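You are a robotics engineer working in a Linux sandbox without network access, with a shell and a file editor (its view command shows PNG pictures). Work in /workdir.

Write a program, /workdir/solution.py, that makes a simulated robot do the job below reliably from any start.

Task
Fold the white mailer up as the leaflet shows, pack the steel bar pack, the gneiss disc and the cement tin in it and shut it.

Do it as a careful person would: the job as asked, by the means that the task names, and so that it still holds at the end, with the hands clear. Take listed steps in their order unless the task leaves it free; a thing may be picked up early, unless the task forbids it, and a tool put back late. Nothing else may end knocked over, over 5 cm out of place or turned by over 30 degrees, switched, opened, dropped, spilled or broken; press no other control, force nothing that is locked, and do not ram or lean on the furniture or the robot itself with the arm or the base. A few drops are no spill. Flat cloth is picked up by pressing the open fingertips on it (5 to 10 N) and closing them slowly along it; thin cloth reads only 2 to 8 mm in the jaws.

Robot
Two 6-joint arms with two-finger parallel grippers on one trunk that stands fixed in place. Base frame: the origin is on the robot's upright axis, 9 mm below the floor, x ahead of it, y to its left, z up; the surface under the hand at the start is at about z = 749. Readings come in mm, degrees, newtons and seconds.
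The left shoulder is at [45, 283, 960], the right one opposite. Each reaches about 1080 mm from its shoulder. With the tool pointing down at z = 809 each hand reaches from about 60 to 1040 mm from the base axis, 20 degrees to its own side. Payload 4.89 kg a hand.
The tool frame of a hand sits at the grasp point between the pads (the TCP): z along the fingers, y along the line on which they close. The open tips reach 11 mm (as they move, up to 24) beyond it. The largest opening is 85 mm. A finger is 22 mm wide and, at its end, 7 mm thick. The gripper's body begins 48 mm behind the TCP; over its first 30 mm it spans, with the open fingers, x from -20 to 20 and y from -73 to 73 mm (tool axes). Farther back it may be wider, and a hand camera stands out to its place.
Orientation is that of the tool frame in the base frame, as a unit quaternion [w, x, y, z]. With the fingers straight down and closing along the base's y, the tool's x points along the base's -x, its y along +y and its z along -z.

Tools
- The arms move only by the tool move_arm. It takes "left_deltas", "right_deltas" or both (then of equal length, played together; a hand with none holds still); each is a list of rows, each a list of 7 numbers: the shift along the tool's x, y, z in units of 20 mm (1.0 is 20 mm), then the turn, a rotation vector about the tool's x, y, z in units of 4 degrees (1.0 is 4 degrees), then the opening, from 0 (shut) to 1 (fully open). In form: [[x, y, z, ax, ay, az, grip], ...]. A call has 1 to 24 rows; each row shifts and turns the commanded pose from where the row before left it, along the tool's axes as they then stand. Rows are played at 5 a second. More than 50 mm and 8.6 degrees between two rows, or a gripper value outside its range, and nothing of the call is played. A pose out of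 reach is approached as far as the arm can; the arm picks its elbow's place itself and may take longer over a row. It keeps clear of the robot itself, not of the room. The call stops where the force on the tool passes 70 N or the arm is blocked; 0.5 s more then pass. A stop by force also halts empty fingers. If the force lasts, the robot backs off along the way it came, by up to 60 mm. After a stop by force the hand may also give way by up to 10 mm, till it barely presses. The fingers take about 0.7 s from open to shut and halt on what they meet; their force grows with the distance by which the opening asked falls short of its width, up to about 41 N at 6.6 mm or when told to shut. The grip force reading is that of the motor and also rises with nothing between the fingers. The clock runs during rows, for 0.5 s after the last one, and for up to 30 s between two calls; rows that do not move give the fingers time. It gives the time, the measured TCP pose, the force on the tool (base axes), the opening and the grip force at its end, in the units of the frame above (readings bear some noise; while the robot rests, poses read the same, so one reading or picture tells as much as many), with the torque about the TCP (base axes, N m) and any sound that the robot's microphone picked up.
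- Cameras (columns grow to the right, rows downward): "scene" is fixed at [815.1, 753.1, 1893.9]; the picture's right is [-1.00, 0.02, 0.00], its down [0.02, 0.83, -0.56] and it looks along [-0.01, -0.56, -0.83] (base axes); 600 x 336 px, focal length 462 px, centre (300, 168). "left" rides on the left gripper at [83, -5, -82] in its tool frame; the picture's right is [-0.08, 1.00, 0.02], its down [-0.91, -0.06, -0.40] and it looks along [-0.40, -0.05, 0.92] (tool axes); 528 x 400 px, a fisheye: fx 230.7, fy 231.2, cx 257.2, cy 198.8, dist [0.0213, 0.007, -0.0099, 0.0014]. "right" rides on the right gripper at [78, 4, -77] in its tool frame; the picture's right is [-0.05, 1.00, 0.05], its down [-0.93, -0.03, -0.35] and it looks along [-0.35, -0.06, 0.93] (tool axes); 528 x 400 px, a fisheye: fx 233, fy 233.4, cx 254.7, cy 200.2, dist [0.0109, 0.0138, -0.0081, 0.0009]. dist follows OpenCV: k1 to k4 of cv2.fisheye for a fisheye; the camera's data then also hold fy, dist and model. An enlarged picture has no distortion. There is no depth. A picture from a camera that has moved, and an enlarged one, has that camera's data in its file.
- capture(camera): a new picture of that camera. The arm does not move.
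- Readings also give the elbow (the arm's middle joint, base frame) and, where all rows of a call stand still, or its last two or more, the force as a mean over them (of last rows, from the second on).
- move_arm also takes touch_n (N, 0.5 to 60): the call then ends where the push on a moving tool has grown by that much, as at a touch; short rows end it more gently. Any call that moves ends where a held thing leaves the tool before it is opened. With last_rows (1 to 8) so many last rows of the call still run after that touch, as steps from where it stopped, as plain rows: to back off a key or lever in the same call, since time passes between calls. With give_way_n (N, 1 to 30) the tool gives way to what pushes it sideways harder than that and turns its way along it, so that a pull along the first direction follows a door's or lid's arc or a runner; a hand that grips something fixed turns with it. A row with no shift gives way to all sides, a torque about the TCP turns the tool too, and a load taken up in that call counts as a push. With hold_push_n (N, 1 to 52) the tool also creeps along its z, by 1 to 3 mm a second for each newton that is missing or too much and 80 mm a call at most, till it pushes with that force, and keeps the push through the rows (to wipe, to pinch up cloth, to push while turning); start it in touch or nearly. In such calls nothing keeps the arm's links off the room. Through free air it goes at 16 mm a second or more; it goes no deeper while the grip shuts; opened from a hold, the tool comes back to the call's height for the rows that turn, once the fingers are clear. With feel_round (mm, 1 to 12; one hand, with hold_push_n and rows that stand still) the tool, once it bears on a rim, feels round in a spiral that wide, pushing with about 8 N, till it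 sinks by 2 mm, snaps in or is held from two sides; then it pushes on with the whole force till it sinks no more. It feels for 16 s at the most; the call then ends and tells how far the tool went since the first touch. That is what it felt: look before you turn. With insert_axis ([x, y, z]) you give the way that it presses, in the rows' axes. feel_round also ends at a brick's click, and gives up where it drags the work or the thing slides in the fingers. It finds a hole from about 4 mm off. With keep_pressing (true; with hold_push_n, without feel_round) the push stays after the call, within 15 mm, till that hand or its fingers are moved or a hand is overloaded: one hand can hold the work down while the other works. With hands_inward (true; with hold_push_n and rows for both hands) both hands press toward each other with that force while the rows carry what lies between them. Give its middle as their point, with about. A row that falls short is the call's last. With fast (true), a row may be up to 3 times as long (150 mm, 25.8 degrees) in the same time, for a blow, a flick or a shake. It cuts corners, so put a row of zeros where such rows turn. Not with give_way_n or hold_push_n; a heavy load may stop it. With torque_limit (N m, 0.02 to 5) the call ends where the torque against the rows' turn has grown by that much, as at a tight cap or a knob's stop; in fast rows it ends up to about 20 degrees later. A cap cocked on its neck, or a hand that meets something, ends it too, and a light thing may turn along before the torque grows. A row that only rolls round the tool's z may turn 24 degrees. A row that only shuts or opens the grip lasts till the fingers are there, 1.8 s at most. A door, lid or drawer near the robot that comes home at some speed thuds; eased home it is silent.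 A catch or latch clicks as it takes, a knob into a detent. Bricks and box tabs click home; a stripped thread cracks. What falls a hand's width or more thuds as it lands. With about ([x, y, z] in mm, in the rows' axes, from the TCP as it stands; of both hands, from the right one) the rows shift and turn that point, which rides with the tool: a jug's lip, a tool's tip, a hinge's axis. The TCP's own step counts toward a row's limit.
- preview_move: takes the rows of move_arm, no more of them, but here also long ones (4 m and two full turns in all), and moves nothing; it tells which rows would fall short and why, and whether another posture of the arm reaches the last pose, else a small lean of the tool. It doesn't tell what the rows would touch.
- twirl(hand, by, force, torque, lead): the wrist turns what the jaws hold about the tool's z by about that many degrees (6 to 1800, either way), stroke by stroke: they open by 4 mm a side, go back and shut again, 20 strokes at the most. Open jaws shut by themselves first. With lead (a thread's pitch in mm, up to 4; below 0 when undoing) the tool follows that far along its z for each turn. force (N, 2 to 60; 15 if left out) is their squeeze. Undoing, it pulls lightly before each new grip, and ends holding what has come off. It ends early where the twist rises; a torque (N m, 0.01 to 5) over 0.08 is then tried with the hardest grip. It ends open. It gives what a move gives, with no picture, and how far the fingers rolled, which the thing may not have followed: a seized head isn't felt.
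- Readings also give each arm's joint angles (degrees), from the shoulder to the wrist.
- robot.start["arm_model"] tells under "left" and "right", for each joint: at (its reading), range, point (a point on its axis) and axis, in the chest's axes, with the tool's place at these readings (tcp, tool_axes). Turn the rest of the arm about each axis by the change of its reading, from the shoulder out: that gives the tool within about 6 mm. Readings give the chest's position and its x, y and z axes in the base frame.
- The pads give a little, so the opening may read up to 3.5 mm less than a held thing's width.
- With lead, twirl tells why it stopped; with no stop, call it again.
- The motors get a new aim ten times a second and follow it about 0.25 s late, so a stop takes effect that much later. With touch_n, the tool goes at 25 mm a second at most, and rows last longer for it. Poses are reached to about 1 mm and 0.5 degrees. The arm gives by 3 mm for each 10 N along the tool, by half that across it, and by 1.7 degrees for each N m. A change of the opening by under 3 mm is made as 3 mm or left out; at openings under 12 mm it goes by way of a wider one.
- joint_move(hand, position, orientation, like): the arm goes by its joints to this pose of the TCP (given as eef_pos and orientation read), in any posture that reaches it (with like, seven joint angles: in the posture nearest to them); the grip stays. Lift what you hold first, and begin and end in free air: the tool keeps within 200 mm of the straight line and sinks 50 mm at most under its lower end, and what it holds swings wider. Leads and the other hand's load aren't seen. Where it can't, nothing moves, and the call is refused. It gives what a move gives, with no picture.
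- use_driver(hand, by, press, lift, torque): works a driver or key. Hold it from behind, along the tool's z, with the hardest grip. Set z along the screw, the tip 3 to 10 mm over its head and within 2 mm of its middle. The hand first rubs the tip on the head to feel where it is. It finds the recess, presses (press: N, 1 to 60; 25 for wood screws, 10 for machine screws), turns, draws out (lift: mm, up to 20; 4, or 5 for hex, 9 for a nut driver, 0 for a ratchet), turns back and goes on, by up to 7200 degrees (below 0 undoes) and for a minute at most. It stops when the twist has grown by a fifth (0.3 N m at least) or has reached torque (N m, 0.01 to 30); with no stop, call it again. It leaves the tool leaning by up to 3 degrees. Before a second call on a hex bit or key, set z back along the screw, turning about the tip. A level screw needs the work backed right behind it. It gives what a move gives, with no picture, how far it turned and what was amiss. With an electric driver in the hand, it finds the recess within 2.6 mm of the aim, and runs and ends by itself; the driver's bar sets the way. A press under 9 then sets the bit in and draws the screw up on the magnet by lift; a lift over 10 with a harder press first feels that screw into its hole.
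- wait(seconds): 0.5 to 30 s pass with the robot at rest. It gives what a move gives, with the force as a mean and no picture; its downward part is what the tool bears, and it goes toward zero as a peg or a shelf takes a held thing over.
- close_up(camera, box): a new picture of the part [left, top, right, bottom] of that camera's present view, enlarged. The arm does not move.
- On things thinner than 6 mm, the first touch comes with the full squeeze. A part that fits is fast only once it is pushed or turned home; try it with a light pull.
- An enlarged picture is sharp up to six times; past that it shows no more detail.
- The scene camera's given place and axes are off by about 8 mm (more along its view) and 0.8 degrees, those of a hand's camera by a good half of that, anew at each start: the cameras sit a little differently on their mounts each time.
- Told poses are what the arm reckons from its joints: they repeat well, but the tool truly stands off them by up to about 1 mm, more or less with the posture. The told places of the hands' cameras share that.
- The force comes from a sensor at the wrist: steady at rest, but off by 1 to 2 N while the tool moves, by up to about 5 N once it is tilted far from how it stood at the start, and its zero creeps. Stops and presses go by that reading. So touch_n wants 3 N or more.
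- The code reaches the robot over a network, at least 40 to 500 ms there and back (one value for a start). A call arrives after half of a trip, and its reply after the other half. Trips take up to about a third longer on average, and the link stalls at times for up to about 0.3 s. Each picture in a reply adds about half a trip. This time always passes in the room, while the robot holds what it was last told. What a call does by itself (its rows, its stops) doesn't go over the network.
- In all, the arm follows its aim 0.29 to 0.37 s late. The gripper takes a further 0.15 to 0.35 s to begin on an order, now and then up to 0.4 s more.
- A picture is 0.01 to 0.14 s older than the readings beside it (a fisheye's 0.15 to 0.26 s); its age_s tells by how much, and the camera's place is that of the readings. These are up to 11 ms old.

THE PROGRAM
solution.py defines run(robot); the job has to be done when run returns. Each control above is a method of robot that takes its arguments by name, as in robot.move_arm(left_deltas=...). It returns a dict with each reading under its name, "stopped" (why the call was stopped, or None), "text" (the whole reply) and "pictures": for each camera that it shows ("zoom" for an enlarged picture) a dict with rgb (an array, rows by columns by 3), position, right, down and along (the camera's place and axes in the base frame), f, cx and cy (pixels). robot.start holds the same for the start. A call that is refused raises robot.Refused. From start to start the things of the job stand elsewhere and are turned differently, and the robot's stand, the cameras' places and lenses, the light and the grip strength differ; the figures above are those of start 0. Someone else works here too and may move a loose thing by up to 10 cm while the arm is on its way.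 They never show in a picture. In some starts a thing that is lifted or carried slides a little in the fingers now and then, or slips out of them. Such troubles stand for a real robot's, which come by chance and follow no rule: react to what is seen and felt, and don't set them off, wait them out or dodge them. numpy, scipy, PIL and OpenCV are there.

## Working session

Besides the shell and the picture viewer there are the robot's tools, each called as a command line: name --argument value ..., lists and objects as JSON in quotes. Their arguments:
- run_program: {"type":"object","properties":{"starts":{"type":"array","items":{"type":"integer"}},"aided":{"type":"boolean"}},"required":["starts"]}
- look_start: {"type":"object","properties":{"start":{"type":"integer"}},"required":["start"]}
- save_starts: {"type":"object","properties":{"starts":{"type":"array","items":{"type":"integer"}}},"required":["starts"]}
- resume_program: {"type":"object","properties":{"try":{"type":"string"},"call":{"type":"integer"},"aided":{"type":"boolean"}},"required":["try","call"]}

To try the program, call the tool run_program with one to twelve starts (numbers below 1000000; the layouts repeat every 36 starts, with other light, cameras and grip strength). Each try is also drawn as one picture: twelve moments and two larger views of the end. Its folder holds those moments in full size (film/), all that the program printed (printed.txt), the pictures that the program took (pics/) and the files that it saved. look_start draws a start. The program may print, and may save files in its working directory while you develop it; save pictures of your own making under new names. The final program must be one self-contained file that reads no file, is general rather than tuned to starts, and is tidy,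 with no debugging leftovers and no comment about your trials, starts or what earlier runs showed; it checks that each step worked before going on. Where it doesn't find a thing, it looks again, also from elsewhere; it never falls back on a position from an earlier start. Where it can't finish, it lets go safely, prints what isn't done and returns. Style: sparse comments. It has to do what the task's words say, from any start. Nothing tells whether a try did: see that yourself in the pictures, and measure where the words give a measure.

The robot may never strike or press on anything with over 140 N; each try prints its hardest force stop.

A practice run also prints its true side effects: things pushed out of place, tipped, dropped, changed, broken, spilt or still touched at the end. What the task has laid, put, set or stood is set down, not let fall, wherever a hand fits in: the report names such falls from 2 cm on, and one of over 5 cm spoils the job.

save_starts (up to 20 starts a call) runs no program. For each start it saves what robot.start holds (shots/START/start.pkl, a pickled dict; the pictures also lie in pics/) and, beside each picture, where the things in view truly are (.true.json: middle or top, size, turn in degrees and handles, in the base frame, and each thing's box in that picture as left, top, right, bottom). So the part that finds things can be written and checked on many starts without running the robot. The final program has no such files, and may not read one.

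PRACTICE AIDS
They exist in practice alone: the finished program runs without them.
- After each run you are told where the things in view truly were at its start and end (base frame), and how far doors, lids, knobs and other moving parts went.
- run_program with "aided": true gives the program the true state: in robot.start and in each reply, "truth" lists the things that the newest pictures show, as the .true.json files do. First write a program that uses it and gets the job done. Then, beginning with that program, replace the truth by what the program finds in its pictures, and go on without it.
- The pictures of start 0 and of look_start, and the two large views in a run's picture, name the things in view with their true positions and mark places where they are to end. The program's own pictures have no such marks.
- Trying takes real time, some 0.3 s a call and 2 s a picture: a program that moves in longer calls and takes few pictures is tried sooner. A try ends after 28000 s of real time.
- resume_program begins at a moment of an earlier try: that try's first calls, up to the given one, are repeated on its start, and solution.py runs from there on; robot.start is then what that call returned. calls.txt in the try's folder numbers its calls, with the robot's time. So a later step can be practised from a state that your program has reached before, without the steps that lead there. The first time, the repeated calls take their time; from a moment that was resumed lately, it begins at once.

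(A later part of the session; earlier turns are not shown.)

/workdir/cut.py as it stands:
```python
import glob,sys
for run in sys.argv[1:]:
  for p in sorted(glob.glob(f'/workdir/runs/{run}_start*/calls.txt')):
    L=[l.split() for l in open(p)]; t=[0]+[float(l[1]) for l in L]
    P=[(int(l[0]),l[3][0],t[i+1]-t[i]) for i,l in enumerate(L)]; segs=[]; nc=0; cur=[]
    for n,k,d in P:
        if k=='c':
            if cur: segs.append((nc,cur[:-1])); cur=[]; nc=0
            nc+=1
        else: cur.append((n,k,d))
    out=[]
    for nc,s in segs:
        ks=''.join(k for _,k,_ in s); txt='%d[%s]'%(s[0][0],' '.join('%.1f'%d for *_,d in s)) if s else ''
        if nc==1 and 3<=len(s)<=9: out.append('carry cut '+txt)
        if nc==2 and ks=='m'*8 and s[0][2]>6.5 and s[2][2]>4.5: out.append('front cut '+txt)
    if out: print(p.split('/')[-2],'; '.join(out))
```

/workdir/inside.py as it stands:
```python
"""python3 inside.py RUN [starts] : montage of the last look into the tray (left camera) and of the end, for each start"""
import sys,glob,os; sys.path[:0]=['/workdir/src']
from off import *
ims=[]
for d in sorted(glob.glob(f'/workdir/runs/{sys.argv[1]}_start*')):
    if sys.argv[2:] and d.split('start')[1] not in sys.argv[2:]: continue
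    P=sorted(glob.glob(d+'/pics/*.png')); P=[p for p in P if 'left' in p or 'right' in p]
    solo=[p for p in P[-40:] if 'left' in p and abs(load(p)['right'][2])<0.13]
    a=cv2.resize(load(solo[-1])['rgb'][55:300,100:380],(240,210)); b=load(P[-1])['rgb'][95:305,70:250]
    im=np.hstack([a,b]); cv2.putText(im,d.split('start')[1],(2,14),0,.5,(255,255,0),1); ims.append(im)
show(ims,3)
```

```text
truly, at the start (base frame, mm): white mailer middle [660.0, 388.0, 736.0], turned -23.0 degrees; steel bar pack middle [430.0, 203.0, 742.0], turned 162.0 degrees; white mailer inside top [661.0, 391.0, 737.0], turned -23.0 degrees; gneiss disc middle [443.0, 336.0, 743.0], turned 41.0 degrees; cement tin middle [669.0, 762.0, 743.0], turned -144.0 degrees; white mailer left inner wall middle [472.0, 468.0, 736.0], turned to 0.0 degrees (shut 90.0, open 0.0); white mailer left wall top middle [503.0, 454.0, 736.0], turned to 0.0 degrees (shut 90.0, open 0.0); white mailer left outer wall middle [535.0, 440.0, 736.0], turned to 0.0 degrees (shut 90.0, open 0.0); white mailer left front ear middle [506.0, 353.0, 736.0], turned to -0.0 degrees (shut 90.0, open 0.0); white mailer left back ear middle [578.0, 522.0, 736.0], turned to 0.0 degrees (shut 90.0, open 0.0); white mailer left lid wing middle [626.0, 603.0, 736.0], turned to 0.0 degrees (shut 90.0, open 0.0); white mailer front wall middle [623.0, 302.0, 736.0], turned to 0.0 degrees (shut 90.0, open 0.0); white mailer back wall middle [696.0, 473.0, 736.0], turned to -0.0 degrees (shut 90.0, open 0.0); white mailer right front ear middle [741.0, 253.0, 736.0], turned to -0.0 degrees (shut 90.0, open 0.0); white mailer lid middle [732.0, 557.0, 736.0], turned to -0.0 degrees (shut 90.0, open 0.0); white mailer right outer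 wall middle [784.0, 335.0, 736.0], turned to 0.0 degrees (shut 90.0, open 0.0)
truly, at the end (base frame, mm): white mailer right wall top middle [470.0, 15.0, 799.0], turned to 84.0 degrees (shut 90.0, open 0.0); white mailer left wall top middle [495.0, 214.0, 799.0], turned to 93.5 degrees (shut 90.0, open 0.0); white mailer left outer wall middle [496.0, 218.0, 768.0], turned to 89.6 degrees (shut 90.0, open 0.0); white mailer right outer wall middle [470.0, 12.0, 768.0], turned to 89.6 degrees (shut 90.0, open 0.0); white mailer right inner wall middle [471.0, 19.0, 769.0], turned to 95.3 degrees (shut 90.0, open 0.0); white mailer left lid wing middle [494.0, 204.0, 773.0], turned to 95.1 degrees (shut 90.0, open 0.0); white mailer right lid wing middle [472.0, 25.0, 773.0], turned to 94.7 degrees (shut 90.0, open 0.0); white mailer left inner wall middle [495.0, 210.0, 767.0], turned to 85.8 degrees (shut 90.0, open 0.0); white mailer lid middle [483.0, 115.0, 797.0], turned to 91.0 degrees (shut 90.0, open 0.0); white mailer front wall middle [421.0, 123.0, 767.0], turned to 89.2 degrees (shut 90.0, open 0.0); white mailer back wall middle [543.0, 107.0, 767.0], turned to 91.2 degrees (shut 90.0, open 0.0)
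truly, parts that move: white mailer left inner wall turns from 90 (shut) to 0 (open) degrees: 0 at the start, 0 to 111 on the way, 85.8 at the end; white mailer left wall top turns from 90 (shut) to 0 (open) degrees: 0 at the start, 0 to 98.3 on the way, 93.5 at the end; white mailer left outer wall turns from 90 (shut) to 0 (open) degrees: 0 at the start, 0 to 90.5 on the way, 89.6 at the end; white mailer left front ear turns from 90 (shut) to 0 (open) degrees: -0 at the start, -27.1 to 164.1 on the way, 89.5 at the end; white mailer left back ear turns from 90 (shut) to 0 (open) degrees: 0 at the start, -13.2 to 159.9 on the way, 89.6 at the end; white mailer left lid wing turns from 90 (shut) to 0 (open) degrees: 0 at the start, 0 to 162 on the way, 95.1 at the end; white mailer front wall turns from 90 (shut) to 0 (open) degrees: 0 at the start, -4.1 to 146.1 on the way, 89.2 at the end; white mailer back wall turns from 90 (shut) to 0 (open) degrees: -0 at the start, -0.7 to 141.2 on the way, 91.2 at the end
The mailer is folded, packed and shut.

start 352: the program ran to its end; ended at 897 s after 385 calls; force stops 0; side effects: none; picture: runs/086_start352/film.png
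truly, at the start (base frame, mm): white mailer middle [575.0, 359.0, 746.0], turned -77.0 degrees; steel bar pack middle [441.0, 152.0, 753.0], turned -17.0 degrees; white mailer inside top [579.0, 360.0, 748.0], turned -77.0 degrees; gneiss disc middle [688.0, 728.0, 754.0], turned -51.0 degrees; cement tin middle [524.0, 82.0, 754.0], turned -164.0 degrees; white mailer right inner wall middle [619.0, 160.0, 746.0], turned to 0.0 degrees (shut 90.0, open 0.0); white mailer right wall top middle [612.0, 193.0, 746.0], turned to 0.0 degrees (shut 90.0, open 0.0); white mailer right front ear middle [513.0, 215.0, 746.0], turned to -0.0 degrees (shut 90.0, open 0.0); white mailer left front ear middle [458.0, 464.0, 746.0], turned to -0.0 degrees (shut 90.0, open 0.0); white mailer left wall top middle [538.0, 525.0, 746.0], turned to 0.0 degrees (shut 90.0, open 0.0); white mailer left inner wall middle [531.0, 558.0, 746.0], turned to 0.0 degrees (shut 90.0, open 0.0); white mailer left outer wall middle [546.0, 491.0, 746.0], turned to 0.0 degrees (shut 90.0, open 0.0); white mailer right outer wall middle [604.0, 227.0, 746.0], turned to 0.0 degrees (shut 90.0, open 0.0); white mailer left back ear middle [637.0, 503.0, 746.0], turned to 0.0 degrees (shut 90.0, open 0.0); white mailer front wall middle [484.0, 339.0, 746.0], turned to 0.0 degrees (shut 90.0, open 0.0); white mailer right back ear middle [692.0, 255.0, 746.0], turned to 0.0 degrees (shut 90.0, open 0.0)
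truly, at the end (base frame, mm): white mailer right wall top middle [474.0, 31.0, 809.0], turned to 89.7 degrees (shut 90.0, open 0.0); white mailer left wall top middle [480.0, 231.0, 809.0], turned to 86.2 degrees (shut 90.0, open 0.0); white mailer right outer wall middle [474.0, 27.0, 778.0], turned to 89.6 degrees (shut 90.0, open 0.0); white mailer left outer wall middle [480.0, 234.0, 778.0], turned to 89.6 degrees (shut 90.0, open 0.0); white mailer right lid wing middle [475.0, 40.0, 783.0], turned to 93.4 degrees (shut 90.0, open 0.0); white mailer right inner wall middle [474.0, 35.0, 778.0], turned to 89.7 degrees (shut 90.0, open 0.0); white mailer left inner wall middle [479.0, 227.0, 779.0], turned to 93.1 degrees (shut 90.0, open 0.0); white mailer left lid wing middle [479.0, 221.0, 784.0], turned to 94.6 degrees (shut 90.0, open 0.0); white mailer lid middle [477.0, 131.0, 807.0], turned to 91.0 degrees (shut 90.0, open 0.0); white mailer front wall middle [415.0, 133.0, 777.0], turned to 89.2 degrees (shut 90.0, open 0.0)
truly, parts that move: white mailer right inner wall turns from 90 (shut) to 0 (open) degrees: 0 at the start, 0 to 120.4 on the way, 89.7 at the end; white mailer right wall top turns from 90 (shut) to 0 (open) degrees: 0 at the start, 0 to 99.1 on the way, 89.7 at the end; white mailer right front ear turns from 90 (shut) to 0 (open) degrees: -0 at the start, -25.3 to 159.8 on the way, 89.5 at the end; white mailer left front ear turns from 90 (shut) to 0 (open) degrees: -0 at the start, -25.3 to 159.6 on the way, 89.5 at the end; white mailer left wall top turns from 90 (shut) to 0 (open) degrees: 0 at the start, 0 to 98.8 on the way, 86.2 at the end; white mailer left inner wall turns from 90 (shut) to 0 (open) degrees: 0 at the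 start, 0 to 119.6 on the way, 93.1 at the end; white mailer left outer wall turns from 90 (shut) to 0 (open) degrees: 0 at the start, 0 to 90.4 on the way, 89.6 at the end; white mailer right outer wall turns from 90 (shut) to 0 (open) degrees: 0 at the start, 0 to 90.4 on the way, 89.6 at the end
The mailer is folded, packed and shut.

start 353: the program ran to its end; ended at 859 s after 407 calls; force stops 0; side effects: none; picture: runs/086_start353/film.png
truly, at the start (base frame, mm): white mailer middle [484.0, 442.0, 742.0], turned -88.0 degrees; steel bar pack middle [631.0, 138.0, 749.0], turned -9.0 degrees; white mailer inside top [488.0, 442.0, 744.0], turned -88.0 degrees; gneiss disc middle [763.0, 745.0, 750.0], turned -28.0 degrees; cement tin middle [628.0, 262.0, 750.0], turned -35.0 degrees; white mailer left back ear middle [571.0, 573.0, 742.0], turned to 0.0 degrees (shut 90.0, open 0.0); white mailer left outer wall middle [479.0, 577.0, 742.0], turned to 0.0 degrees (shut 90.0, open 0.0); white mailer left wall top middle [478.0, 612.0, 742.0], turned to 0.0 degrees (shut 90.0, open 0.0); white mailer left inner wall middle [476.0, 646.0, 742.0], turned to 0.0 degrees (shut 90.0, open 0.0); white mailer left lid wing middle [665.0, 565.0, 742.0], turned to 0.0 degrees (shut 90.0, open 0.0); white mailer back wall middle [577.0, 446.0, 742.0], turned to -0.0 degrees (shut 90.0, open 0.0); white mailer left front ear middle [388.0, 566.0, 742.0], turned to -0.0 degrees (shut 90.0, open 0.0); white mailer lid middle [669.0, 449.0, 742.0], turned to -0.0 degrees (shut 90.0, open 0.0); white mailer right inner wall middle [492.0, 238.0, 742.0], turned to 0.0 degrees (shut 90.0, open 0.0); white mailer front wall middle [392.0,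 439.0, 742.0], turned to 0.0 degrees (shut 90.0, open 0.0); white mailer right wall top middle [491.0, 273.0, 742.0], turned to 0.0 degrees (shut 90.0, open 0.0)
truly, at the end (base frame, mm): white mailer left wall top middle [493.0, 207.0, 805.0], turned to 89.9 degrees (shut 90.0, open 0.0); white mailer right wall top middle [475.0, 7.0, 806.0], turned to 85.3 degrees (shut 90.0, open 0.0); white mailer left outer wall middle [493.0, 210.0, 774.0], turned to 89.6 degrees (shut 90.0, open 0.0); white mailer right outer wall middle [475.0, 4.0, 774.0], turned to 89.6 degrees (shut 90.0, open 0.0); white mailer left inner wall middle [492.0, 203.0, 774.0], turned to 89.4 degrees (shut 90.0, open 0.0); white mailer right inner wall middle [476.0, 11.0, 775.0], turned to 94.1 degrees (shut 90.0, open 0.0); white mailer left lid wing middle [492.0, 197.0, 780.0], turned to 95.3 degrees (shut 90.0, open 0.0); white mailer right lid wing middle [477.0, 17.0, 780.0], turned to 93.9 degrees (shut 90.0, open 0.0); white mailer lid middle [484.0, 107.0, 803.0], turned to 91.0 degrees (shut 90.0, open 0.0); white mailer front wall middle [422.0, 113.0, 774.0], turned to 89.2 degrees (shut 90.0, open 0.0); white mailer back wall middle [545.0, 102.0, 774.0], turned to 91.2 degrees (shut 90.0, open 0.0)
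truly, parts that move: white mailer left back ear turns from 90 (shut) to 0 (open) degrees: 0 at the start, -13 to 157.7 on the way, 89.6 at the end; white mailer left outer wall turns from 90 (shut) to 0 (open) degrees: 0 at the start, -0.5 to 90.4 on the way, 89.6 at the end; white mailer left wall top turns from 90 (shut) to 0 (open) degrees: 0 at the start, 0 to 98.5 on the way, 89.9 at the end; white mailer left inner wall turns from 90 (shut) to 0 (open) degrees: 0 at the start, 0 to 119.9 on the way, 89.4 at the end; white mailer left lid wing turns from 90 (shut) to 0 (open) degrees: 0 at the start, 0 to 162.1 on the way, 95.3 at the end; white mailer back wall turns from 90 (shut) to 0 (open) degrees: -0 at the start, -0 to 141.1 on the way, 91.2 at the end; white mailer left front ear turns from 90 (shut) to 0 (open) degrees: -0 at the start, -27.9 to 161.1 on the way, 89.5 at the end; white mailer lid turns from 90 (shut) to 0 (open) degrees: -0 at the start, -11.8 to 91 on the way, 91 at the end
The mailer is folded, packed and shut.

start 354: the program ran to its end; ended at 971 s after 433 calls; force stops 0; side effects: none; picture: runs/086_start354/film.png
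truly, at the start (base frame, mm): white mailer middle [785.0, 368.0, 741.0], turned 54.0 degrees; steel bar pack middle [678.0, 795.0, 748.0], turned 37.0 degrees; white mailer inside top [782.0, 370.0, 743.0], turned 54.0 degrees; gneiss disc middle [484.0, 99.0, 749.0], turned 168.0 degrees; cement tin middle [510.0, -27.0, 748.0], turned -86.0 degrees; white mailer left inner wall middle [667.0, 202.0, 741.0], turned to 0.0 degrees (shut 90.0, open 0.0); white mailer left wall top middle [686.0, 229.0, 741.0], turned to 0.0 degrees (shut 90.0, open 0.0); white mailer tuck flap middle [564.0, 526.0, 741.0], turned to -0.0 degrees (shut 90.0, open 0.0); white mailer left lid wing middle [567.0, 382.0, 741.0], turned to 0.0 degrees (shut 90.0, open 0.0); white mailer left outer wall middle [707.0, 258.0, 741.0], turned to 0.0 degrees (shut 90.0, open 0.0); white mailer lid middle [635.0, 475.0, 741.0], turned to -0.0 degrees (shut 90.0, open 0.0); white mailer left front ear middle [786.0, 211.0, 741.0], turned to -0.0 degrees (shut 90.0, open 0.0); white mailer left back ear middle [637.0, 317.0, 741.0], turned to 0.0 degrees (shut 90.0, open 0.0); white mailer back wall middle [710.0, 422.0, 741.0], turned to -0.0 degrees (shut 90.0, open 0.0); white mailer right lid wing middle [702.0, 569.0, 741.0], turned to 0.0 degrees (shut 90.0, open 0.0)
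truly, at the end (base frame, mm): white mailer right wall top middle [469.0, 31.0, 804.0], turned to 92.4 degrees (shut 90.0, open 0.0); white mailer left wall top middle [519.0, 225.0, 804.0], turned to 89.1 degrees (shut 90.0, open 0.0); white mailer right outer wall middle [469.0, 27.0, 773.0], turned to 89.6 degrees (shut 90.0, open 0.0); white mailer left outer wall middle [520.0, 228.0, 773.0], turned to 89.6 degrees (shut 90.0, open 0.0); white mailer right inner wall middle [470.0, 34.0, 773.0], turned to 86.9 degrees (shut 90.0, open 0.0); white mailer right lid wing middle [472.0, 41.0, 778.0], turned to 95.5 degrees (shut 90.0, open 0.0); white mailer left inner wall middle [518.0, 221.0, 773.0], turned to 90.2 degrees (shut 90.0, open 0.0); white mailer left lid wing middle [516.0, 215.0, 778.0], turned to 95.3 degrees (shut 90.0, open 0.0); white mailer lid middle [494.0, 128.0, 802.0], turned to 91.0 degrees (shut 90.0, open 0.0); white mailer front wall middle [434.0, 143.0, 772.0], turned to 89.2 degrees (shut 90.0, open 0.0)
truly, parts that move: white mailer left inner wall turns from 90 (shut) to 0 (open) degrees: 0 at the start, 0 to 113.1 on the way, 90.2 at the end; white mailer left wall top turns from 90 (shut) to 0 (open) degrees: 0 at the start, 0 to 98.6 on the way, 89.1 at the end; white mailer tuck flap turns from 90 (shut) to 0 (open) degrees: -0 at the start, -0.8 to 110.4 on the way, 88.6 at the end; white mailer left lid wing turns from 90 (shut) to 0 (open) degrees: 0 at the start, 0 to 161.5 on the way, 95.3 at the end; white mailer left outer wall turns from 90 (shut) to 0 (open) degrees: 0 at the start, 0 to 90.5 on the way, 89.6 at the end; white mailer lid turns from 90 (shut) to 0 (open) degrees: -0 at the start, -7.8 to 91 on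 the way, 91 at the end; white mailer left front ear turns from 90 (shut) to 0 (open) degrees: -0 at the start, -24.4 to 160.4 on the way, 89.5 at the end; white mailer left back ear turns from 90 (shut) to 0 (open) degrees: 0 at the start, -11.2 to 158.7 on the way, 89.6 at the end
The mailer is folded, packed and shut.

start 355: the program ran to its end; ended at 802 s after 393 calls; force stops 0; side effects: none; picture: runs/086_start355/film.png
truly, at the start (base frame, mm): white mailer middle [734.0, 306.0, 736.0], turned -151.0 degrees; steel bar pack middle [543.0, 84.0, 743.0], turned 47.0 degrees; white mailer inside top [736.0, 302.0, 738.0], turned -151.0 degrees; gneiss disc middle [853.0, 596.0, 744.0], turned 170.0 degrees; cement tin middle [670.0, 69.0, 743.0], turned 137.0 degrees; white mailer right front ear middle [578.0, 324.0, 736.0], turned to -0.0 degrees (shut 90.0, open 0.0); white mailer right lid wing middle [724.0, 87.0, 736.0], turned to 0.0 degrees (shut 90.0, open 0.0); white mailer right back ear middle [667.0, 163.0, 736.0], turned to 0.0 degrees (shut 90.0, open 0.0); white mailer right inner wall middle [556.0, 206.0, 736.0], turned to 0.0 degrees (shut 90.0, open 0.0); white mailer right wall top middle [586.0, 223.0, 736.0], turned to 0.0 degrees (shut 90.0, open 0.0); white mailer right outer wall middle [616.0, 240.0, 736.0], turned to 0.0 degrees (shut 90.0, open 0.0); white mailer front wall middle [689.0, 387.0, 736.0], turned to 0.0 degrees (shut 90.0, open 0.0); white mailer lid middle [824.0, 144.0, 736.0], turned to -0.0 degrees (shut 90.0, open 0.0); white mailer back wall middle [780.0, 224.0, 736.0], turned to -0.0 degrees (shut 90.0, open 0.0)
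truly, at the end (base frame, mm): white mailer right wall top middle [585.0, 85.0, 800.0], turned to 85.3 degrees (shut 90.0, open 0.0); white mailer left wall top middle [658.0, 271.0, 799.0], turned to 89.6 degrees (shut 90.0, open 0.0); white mailer left outer wall middle [660.0, 274.0, 768.0], turned to 89.6 degrees (shut 90.0, open 0.0); white mailer right outer wall middle [584.0, 82.0, 768.0], turned to 89.6 degrees (shut 90.0, open 0.0); white mailer right inner wall middle [586.0, 88.0, 769.0], turned to 94.0 degrees (shut 90.0, open 0.0); white mailer left inner wall middle [657.0, 268.0, 768.0], turned to 89.7 degrees (shut 90.0, open 0.0); white mailer left lid wing middle [655.0, 262.0, 774.0], turned to 95.2 degrees (shut 90.0, open 0.0); white mailer right lid wing middle [589.0, 94.0, 774.0], turned to 94.7 degrees (shut 90.0, open 0.0); white mailer lid middle [622.0, 178.0, 797.0], turned to 91.0 degrees (shut 90.0, open 0.0); white mailer front wall middle [564.0, 201.0, 768.0], turned to 89.2 degrees (shut 90.0, open 0.0)
truly, parts that move: white mailer right front ear turns from 90 (shut) to 0 (open) degrees: -0 at the start, -27.9 to 158.4 on the way, 89.5 at the end; white mailer right lid wing turns from 90 (shut) to 0 (open) degrees: 0 at the start, 0 to 161 on the way, 94.7 at the end; white mailer right back ear turns from 90 (shut) to 0 (open) degrees: 0 at the start, -14.8 to 157.8 on the way, 89.6 at the end; white mailer right inner wall turns from 90 (shut) to 0 (open) degrees: 0 at the start, 0 to 120.2 on the way, 94 at the end; white mailer right wall top turns from 90 (shut) to 0 (open) degrees: 0 at the start, 0 to 99 on the way, 85.3 at the end; white mailer right outer wall turns from 90 (shut) to 0 (open) degrees: 0 at the start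, 0 to 90.4 on the way, 89.6 at the end; white mailer front wall turns from 90 (shut) to 0 (open) degrees: 0 at the start, -4.4 to 146.9 on the way, 89.2 at the end; white mailer lid turns from 90 (shut) to 0 (open) degrees: -0 at the start, -4.4 to 91 on the way, 91 at the end
The mailer is folded, packed and shut.

start 356: the program ran to its end; ended at 876 s after 369 calls; force stops 0; side effects: none; picture: runs/086_start356/film.png
truly, at the start (base frame, mm): white mailer middle [756.0, 113.0, 737.0], turned -139.0 degrees; steel bar pack middle [703.0, -116.0, 744.0], turned -88.0 degrees; white mailer inside top [759.0, 110.0, 738.0], turned -139.0 degrees; gneiss disc middle [529.0, -115.0, 745.0], turned 142.0 degrees; cement tin middle [882.0, 423.0, 744.0], turned -50.0 degrees; white mailer right inner wall middle [602.0, -21.0, 737.0], turned to 0.0 degrees (shut 90.0, open 0.0); white mailer right wall top middle [628.0, 1.0, 737.0], turned to 0.0 degrees (shut 90.0, open 0.0); white mailer right back ear middle [720.0, -40.0, 737.0], turned to 0.0 degrees (shut 90.0, open 0.0); white mailer right outer wall middle [654.0, 24.0, 737.0], turned to 0.0 degrees (shut 90.0, open 0.0); white mailer right lid wing middle [791.0, -103.0, 737.0], turned to 0.0 degrees (shut 90.0, open 0.0); white mailer right front ear middle [600.0, 98.0, 737.0], turned to -0.0 degrees (shut 90.0, open 0.0); white mailer front wall middle [695.0, 183.0, 737.0], turned to 0.0 degrees (shut 90.0, open 0.0); white mailer left front ear middle [792.0, 265.0, 737.0], turned to -0.0 degrees (shut 90.0, open 0.0); white mailer back wall middle [817.0, 42.0, 737.0], turned to -0.0 degrees (shut 90.0, open 0.0); white mailer lid middle [877.0, -27.0, 737.0], turned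 to -0.0 degrees (shut 90.0, open 0.0); white mailer tuck flap middle [935.0, -93.0, 737.0], turned to -0.0 degrees (shut 90.0, open 0.0)
truly, at the end (base frame, mm): white mailer right wall top middle [635.0, 33.0, 800.0], turned to 90.3 degrees (shut 90.0, open 0.0); white mailer left wall top middle [729.0, 210.0, 800.0], turned to 87.3 degrees (shut 90.0, open 0.0); white mailer right outer wall middle [633.0, 30.0, 769.0], turned to 89.6 degrees (shut 90.0, open 0.0); white mailer left outer wall middle [730.0, 213.0, 769.0], turned to 89.6 degrees (shut 90.0, open 0.0); white mailer right inner wall middle [636.0, 37.0, 769.0], turned to 89.0 degrees (shut 90.0, open 0.0); white mailer right lid wing middle [640.0, 42.0, 774.0], turned to 95.5 degrees (shut 90.0, open 0.0); white mailer left inner wall middle [727.0, 207.0, 769.0], turned to 92.0 degrees (shut 90.0, open 0.0); white mailer left lid wing middle [724.0, 201.0, 774.0], turned to 94.8 degrees (shut 90.0, open 0.0); white mailer lid middle [682.0, 122.0, 798.0], turned to 91.1 degrees (shut 90.0, open 0.0); white mailer front wall middle [627.0, 151.0, 768.0], turned to 89.2 degrees (shut 90.0, open 0.0); white mailer back wall middle [735.0, 93.0, 769.0], turned to 91.1 degrees (shut 90.0, open 0.0)
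truly, parts that move: white mailer right inner wall turns from 90 (shut) to 0 (open) degrees: 0 at the start, 0 to 110.7 on the way, 89 at the end; white mailer right wall top turns from 90 (shut) to 0 (open) degrees: 0 at the start, 0 to 98.9 on the way, 90.3 at the end; white mailer right back ear turns from 90 (shut) to 0 (open) degrees: 0 at the start, -16.2 to 157.6 on the way, 89.6 at the end; white mailer right outer wall turns from 90 (shut) to 0 (open) degrees: 0 at the start, 0 to 90.4 on the way, 89.6 at the end; white mailer right lid wing turns from 90 (shut) to 0 (open) degrees: 0 at the start, 0 to 161.5 on the way, 95.5 at the end; white mailer right front ear turns from 90 (shut) to 0 (open) degrees: -0 at the start, -27.9 to 160.7 on the way, 89.5 at the end; white mailer front wall turns from 90 (shut) to 0 (open) degrees: 0 at the start, -4.2 to 146.8 on the way, 89.2 at the end; white mailer left front ear turns from 90 (shut) to 0 (open) degrees: -0 at the start, -27.9 to 162.4 on the way, 89.5 at the end
The mailer is folded, packed and shut.

start 357: the program ran to its end; ended at 795 s after 363 calls; force stops 0; side effects: none; picture: runs/086_start357/film.png
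truly, at the start (base frame, mm): white mailer middle [739.0, 128.0, 737.0], turned -150.0 degrees; steel bar pack middle [961.0, 316.0, 744.0], turned 103.0 degrees; white mailer inside top [741.0, 124.0, 739.0], turned -150.0 degrees; gneiss disc middle [545.0, -269.0, 745.0], turned -69.0 degrees; cement tin middle [470.0, -115.0, 745.0], turned 134.0 degrees; white mailer front wall middle [693.0, 208.0, 737.0], turned to 0.0 degrees (shut 90.0, open 0.0); white mailer right front ear middle [583.0, 143.0, 737.0], turned to -0.0 degrees (shut 90.0, open 0.0); white mailer right inner wall middle [563.0, 25.0, 737.0], turned to 0.0 degrees (shut 90.0, open 0.0); white mailer left front ear middle [803.0, 271.0, 737.0], turned to -0.0 degrees (shut 90.0, open 0.0); white mailer right lid wing middle [733.0, -91.0, 737.0], turned to 0.0 degrees (shut 90.0, open 0.0); white mailer right back ear middle [676.0, -16.0, 737.0], turned to 0.0 degrees (shut 90.0, open 0.0); white mailer right wall top middle [593.0, 42.0, 737.0], turned to 0.0 degrees (shut 90.0, open 0.0); white mailer right outer wall middle [623.0, 60.0, 737.0], turned to 0.0 degrees (shut 90.0, open 0.0); white mailer left outer wall middle [856.0, 196.0, 737.0], turned to 0.0 degrees (shut 90.0, open 0.0)
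truly, at the end (base frame, mm): white mailer right wall top middle [629.0, -36.0, 800.0], turned to 91.1 degrees (shut 90.0, open 0.0); white mailer left wall top middle [725.0, 140.0, 801.0], turned to 85.4 degrees (shut 90.0, open 0.0); white mailer right outer wall middle [627.0, -39.0, 769.0], turned to 89.6 degrees (shut 90.0, open 0.0); white mailer left outer wall middle [727.0, 143.0, 769.0], turned to 89.6 degrees (shut 90.0, open 0.0); white mailer right lid wing middle [634.0, -27.0, 775.0], turned to 94.0 degrees (shut 90.0, open 0.0); white mailer right inner wall middle [631.0, -32.0, 769.0], turned to 88.2 degrees (shut 90.0, open 0.0); white mailer left inner wall middle [724.0, 137.0, 770.0], turned to 93.9 degrees (shut 90.0, open 0.0); white mailer left lid wing middle [721.0, 131.0, 775.0], turned to 94.6 degrees (shut 90.0, open 0.0); white mailer lid middle [678.0, 52.0, 798.0], turned to 91.2 degrees (shut 90.0, open 0.0); white mailer front wall middle [623.0, 82.0, 769.0], turned to 89.3 degrees (shut 90.0, open 0.0); white mailer back wall middle [731.0, 23.0, 769.0], turned to 91.0 degrees (shut 90.0, open 0.0)
truly, parts that move: white mailer front wall turns from 90 (shut) to 0 (open) degrees: 0 at the start, -4.4 to 146.1 on the way, 89.3 at the end; white mailer right front ear turns from 90 (shut) to 0 (open) degrees: -0 at the start, -26.9 to 159.2 on the way, 89.5 at the end; white mailer right inner wall turns from 90 (shut) to 0 (open) degrees: 0 at the start, 0 to 120.4 on the way, 88.2 at the end; white mailer left front ear turns from 90 (shut) to 0 (open) degrees: -0 at the start, -26.9 to 160.7 on the way, 89.5 at the end; white mailer right lid wing turns from 90 (shut) to 0 (open) degrees: 0 at the start, 0 to 159.5 on the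 way, 94 at the end; white mailer right back ear turns from 90 (shut) to 0 (open) degrees: 0 at the start, -14.1 to 157.4 on the way, 89.6 at the end; white mailer right wall top turns from 90 (shut) to 0 (open) degrees: 0 at the start, 0 to 98.9 on the way, 91.1 at the end; white mailer right outer wall turns from 90 (shut) to 0 (open) degrees: 0 at the start, 0 to 90.4 on the way, 89.6 at the end
The mailer is folded, packed and shut.

start 358: the program ran to its end; ended at 784 s after 360 calls; force stops 0; side effects: none; picture: runs/086_start358/film.png
truly, at the start (base frame, mm): white mailer middle [706.0, 78.0, 734.0], turned -133.0 degrees; steel bar pack middle [501.0, -215.0, 741.0], turned -92.0 degrees; white mailer inside top [709.0, 75.0, 736.0], turned -133.0 degrees; gneiss disc middle [573.0, -170.0, 741.0], turned 126.0 degrees; cement tin middle [1043.0, 327.0, 741.0], turned -164.0 degrees; white mailer right inner wall middle [567.0, -72.0, 734.0], turned to 0.0 degrees (shut 90.0, open 0.0); white mailer right wall top middle [590.0, -47.0, 734.0], turned to 0.0 degrees (shut 90.0, open 0.0); white mailer left front ear middle [725.0, 234.0, 734.0], turned to -0.0 degrees (shut 90.0, open 0.0); white mailer right outer wall middle [614.0, -21.0, 734.0], turned to 0.0 degrees (shut 90.0, open 0.0); white mailer right back ear middle [687.0, -78.0, 734.0], turned to 0.0 degrees (shut 90.0, open 0.0); white mailer left wall top middle [821.0, 203.0, 734.0], turned to 0.0 degrees (shut 90.0, open 0.0); white mailer left outer wall middle [797.0, 177.0, 734.0], turned to 0.0 degrees (shut 90.0, open 0.0); white mailer left inner wall middle [844.0, 228.0, 734.0], turned to 0.0 degrees (shut 90.0, open 0.0); white mailer front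 wall middle [637.0, 141.0, 734.0], turned to 0.0 degrees (shut 90.0, open 0.0); white mailer right front ear middle [552.0, 47.0, 734.0], turned to -0.0 degrees (shut 90.0, open 0.0); white mailer right lid wing middle [763.0, -133.0, 734.0], turned to 0.0 degrees (shut 90.0, open 0.0)
truly, at the end (base frame, mm): white mailer left wall top middle [745.0, 160.0, 798.0], turned to 84.3 degrees (shut 90.0, open 0.0); white mailer right wall top middle [639.0, -10.0, 797.0], turned to 92.7 degrees (shut 90.0, open 0.0); white mailer left outer wall middle [747.0, 163.0, 766.0], turned to 89.6 degrees (shut 90.0, open 0.0); white mailer right outer wall middle [637.0, -12.0, 766.0], turned to 89.6 degrees (shut 90.0, open 0.0); white mailer left inner wall middle [743.0, 157.0, 767.0], turned to 95.0 degrees (shut 90.0, open 0.0); white mailer left lid wing middle [740.0, 151.0, 772.0], turned to 95.8 degrees (shut 90.0, open 0.0); white mailer right lid wing middle [644.0, -1.0, 772.0], turned to 94.8 degrees (shut 90.0, open 0.0); white mailer right inner wall middle [641.0, -6.0, 766.0], turned to 86.6 degrees (shut 90.0, open 0.0); white mailer lid middle [692.0, 75.0, 795.0], turned to 91.0 degrees (shut 90.0, open 0.0); white mailer front wall middle [639.0, 108.0, 765.0], turned to 89.2 degrees (shut 90.0, open 0.0); white mailer back wall middle [743.0, 43.0, 766.0], turned to 91.2 degrees (shut 90.0, open 0.0)
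truly, parts that move: white mailer right inner wall turns from 90 (shut) to 0 (open) degrees: 0 at the start, 0 to 110.4 on the way, 86.6 at the end; white mailer right wall top turns from 90 (shut) to 0 (open) degrees: 0 at the start, 0 to 99.4 on the way, 92.7 at the end; white mailer left front ear turns from 90 (shut) to 0 (open) degrees: -0 at the start, -27.9 to 162.7 on the way, 89.5 at the end; white mailer right outer wall turns from 90 (shut) to 0 (open) degrees: 0 at the start, 0 to 90.5 on the way, 89.6 at the end; white mailer right back ear turns from 90 (shut) to 0 (open) degrees: 0 at the start, -16.6 to 155.8 on the way, 89.6 at the end; white mailer left wall top turns from 90 (shut) to 0 (open) degrees: 0 at the start, 0 to 98.5 on the way, 84.3 at the end; white mailer left outer wall turns from 90 (shut) to 0 (open) degrees: 0 at the start, 0 to 90.5 on the way, 89.6 at the end; white mailer left inner wall turns from 90 (shut) to 0 (open) degrees: 0 at the start, 0 to 121 on the way, 95 at the end
The mailer is folded, packed and shut.

start 359: the program ran to its end; ended at 858 s after 390 calls; force stops 0; side effects: none; picture: runs/086_start359/film.png
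truly, at the start (base frame, mm): white mailer middle [595.0, 439.0, 734.0], turned -57.0 degrees; steel bar pack middle [611.0, 789.0, 741.0], turned 82.0 degrees; white mailer inside top [598.0, 441.0, 736.0], turned -57.0 degrees; gneiss disc middle [486.0, 79.0, 742.0], turned -135.0 degrees; cement tin middle [560.0, 158.0, 741.0], turned 159.0 degrees; white mailer left front ear middle [448.0, 495.0, 734.0], turned to -0.0 degrees (shut 90.0, open 0.0); white mailer left inner wall middle [483.0, 610.0, 734.0], turned to 0.0 degrees (shut 90.0, open 0.0); white mailer left wall top middle [502.0, 581.0, 734.0], turned to 0.0 degrees (shut 90.0, open 0.0); white mailer left outer wall middle [521.0, 552.0, 734.0], turned to 0.0 degrees (shut 90.0, open 0.0); white mailer left back ear middle [602.0, 596.0, 734.0], turned to 0.0 degrees (shut 90.0, open 0.0); white mailer front wall middle [517.0, 388.0, 734.0], turned to 0.0 degrees (shut 90.0, open 0.0); white mailer back wall middle [673.0, 490.0, 734.0], turned to -0.0 degrees (shut 90.0, open 0.0); white mailer left lid wing middle [687.0, 637.0, 734.0], turned to 0.0 degrees (shut 90.0, open 0.0); white mailer right front ear middle [588.0, 282.0, 734.0], turned to -0.0 degrees (shut 90.0, open 0.0); white mailer lid middle [749.0, 540.0, 734.0], turned to -0.0 degrees (shut 90.0, open 0.0); white mailer right inner wall middle [707.0, 268.0, 734.0], turned to 0.0 degrees (shut 90.0, open 0.0)
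truly, at the end (base frame, mm): white mailer left wall top middle [476.0, 253.0, 798.0], turned to 87.6 degrees (shut 90.0, open 0.0); white mailer right wall top middle [464.0, 53.0, 797.0], turned to 91.1 degrees (shut 90.0, open 0.0); white mailer left outer wall middle [476.0, 257.0, 766.0], turned to 89.6 degrees (shut 90.0, open 0.0); white mailer right outer wall middle [464.0, 50.0, 766.0], turned to 89.6 degrees (shut 90.0, open 0.0); white mailer left inner wall middle [476.0, 249.0, 767.0], turned to 91.8 degrees (shut 90.0, open 0.0); white mailer left lid wing middle [475.0, 243.0, 772.0], turned to 95.5 degrees (shut 90.0, open 0.0); white mailer right inner wall middle [464.0, 57.0, 766.0], turned to 88.2 degrees (shut 90.0, open 0.0); white mailer right lid wing middle [465.0, 63.0, 772.0], turned to 94.9 degrees (shut 90.0, open 0.0); white mailer lid middle [470.0, 153.0, 795.0], turned to 91.0 degrees (shut 90.0, open 0.0); white mailer front wall middle [408.0, 157.0, 766.0], turned to 89.2 degrees (shut 90.0, open 0.0)
truly, parts that move: white mailer left front ear turns from 90 (shut) to 0 (open) degrees: -0 at the start, -27.9 to 160.9 on the way, 89.5 at the end; white mailer left inner wall turns from 90 (shut) to 0 (open) degrees: 0 at the start, 0 to 117.7 on the way, 91.8 at the end; white mailer left wall top turns from 90 (shut) to 0 (open) degrees: 0 at the start, 0 to 98.4 on the way, 87.6 at the end; white mailer left outer wall turns from 90 (shut) to 0 (open) degrees: 0 at the start, 0 to 90.4 on the way, 89.6 at the end; white mailer left back ear turns from 90 (shut) to 0 (open) degrees: 0 at the start, -14.3 to 159.2 on the way, 89.6 at the end; white mailer front wall turns from 90 (shut) to 0 (open) degrees: 0 at the start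, -4.1 to 146.7 on the way, 89.2 at the end; white mailer back wall turns from 90 (shut) to 0 (open) degrees: -0 at the start, -0 to 141.7 on the way, 91.2 at the end; white mailer left lid wing turns from 90 (shut) to 0 (open) degrees: 0 at the start, 0 to 162 on the way, 95.5 at the end
The mailer is folded, packed and shut.
```

```bash
cd /workdir && cmp solution.py good_079.py && echo same && python3 inside.py 086 && python3 cut.py 086; wc -l solution.py
```

```text
same
086_start353 carry cut 35[2.4 1.9 1.7 1.6 1.4 2.0]; carry cut 46[2.3 1.9 2.3 1.1 2.5 1.0 2.0 2.0]; carry cut 265[2.5 1.9 2.3 1.1 0.9 2.0 1.0 2.0 2.0]
086_start354 carry cut 328[2.8 2.0 2.2 1.5 1.6 2.1]
086_start355 carry cut 35[2.4 1.8 2.4 1.5 1.3 2.1]
086_start356 carry cut 232[3.0 2.1 1.9 1.6 1.5 2.2]
086_start358 carry cut 23[2.6 1.9 1.7 1.6 1.4 1.9]
1965 solution.py
```

View /workdir/pics/m.png

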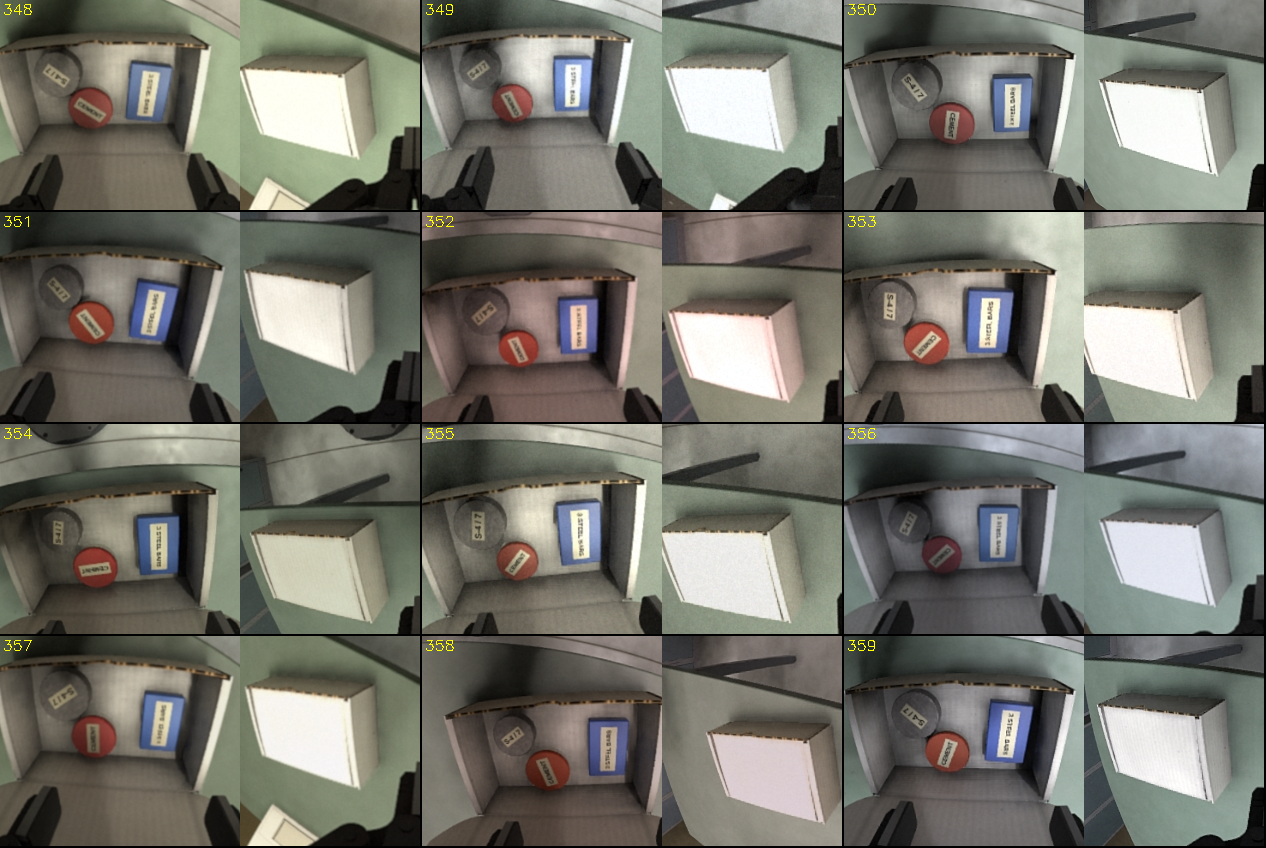

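```bash
cd /workdir && cat inside.py; cat cut.py; ls -d */086_* 2>/dev/null; for d in $(ls -d */086_* 2>/dev/null); do [ -d $d ] && { echo "== $d"; cat $d/printed.txt; }; done
```

```text
"""python3 inside.py RUN [starts] : montage of the last look into the tray (left camera) and of the end, for each start"""
import sys,glob,os; sys.path[:0]=['/workdir/src']
from off import *
ims=[]
for d in sorted(glob.glob(f'/workdir/runs/{sys.argv[1]}_start*')):
    if sys.argv[2:] and d.split('start')[1] not in sys.argv[2:]: continue
    P=sorted(glob.glob(d+'/pics/*.png')); P=[p for p in P if 'left' in p or 'right' in p]
    solo=[p for p in P[-40:] if 'left' in p and abs(load(p)['right'][2])<0.13]
    a=cv2.resize(load(solo[-1])['rgb'][55:300,100:380],(240,210)); b=load(P[-1])['rgb'][95:305,70:250]
    im=np.hstack([a,b]); cv2.putText(im,d.split('start')[1],(2,14),0,.5,(255,255,0),1); ims.append(im)
show(ims,3)
import glob,sys
for run in sys.argv[1:]:
  for p in sorted(glob.glob(f'/workdir/runs/{run}_start*/calls.txt')):
    L=[l.split() for l in open(p)]; t=[0]+[float(l[1]) for l in L]
    P=[(int(l[0]),l[3][0],t[i+1]-t[i]) for i,l in enumerate(L)]; segs=[]; nc=0; cur=[]
    for n,k,d in P:
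        if k=='c':
            if cur: segs.append((nc,cur[:-1])); cur=[]; nc=0
            nc+=1
        else: cur.append((n,k,d))
    out=[]
    for nc,s in segs:
        ks=''.join(k for _,k,_ in s); txt='%d[%s]'%(s[0][0],' '.join('%.1f'%d for *_,d in s)) if s else ''
        if nc==1 and 3<=len(s)<=9: out.append('carry cut '+txt)
        if nc==2 and ks=='m'*8 and s[0][2]>6.5 and s[2][2]>4.5: out.append('front cut '+txt)
    if out: print(p.split('/')[-2],'; '.join(out))
runs/086_start348
runs/086_start349
runs/086_start350
runs/086_start351
runs/086_start352
runs/086_start353
runs/086_start354
runs/086_start355
runs/086_start356
runs/086_start357
runs/086_start358
runs/086_start359
== runs/086_start348
The mailer is folded, packed and shut.
== runs/086_start349
The mailer is folded, packed and shut.
== runs/086_start350
The mailer is folded, packed and shut.
== runs/086_start351
The mailer is folded, packed and shut.
== runs/086_start352
The mailer is folded, packed and shut.
== runs/086_start353
The mailer is folded, packed and shut.
== runs/086_start354
The mailer is folded, packed and shut.
== runs/086_start355
The mailer is folded, packed and shut.
== runs/086_start356
The mailer is folded, packed and shut.
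== runs/086_start357
The mailer is folded, packed and shut.
== runs/086_start358
The mailer is folded, packed and shut.
== runs/086_start359
The mailer is folded, packed and shut.
```

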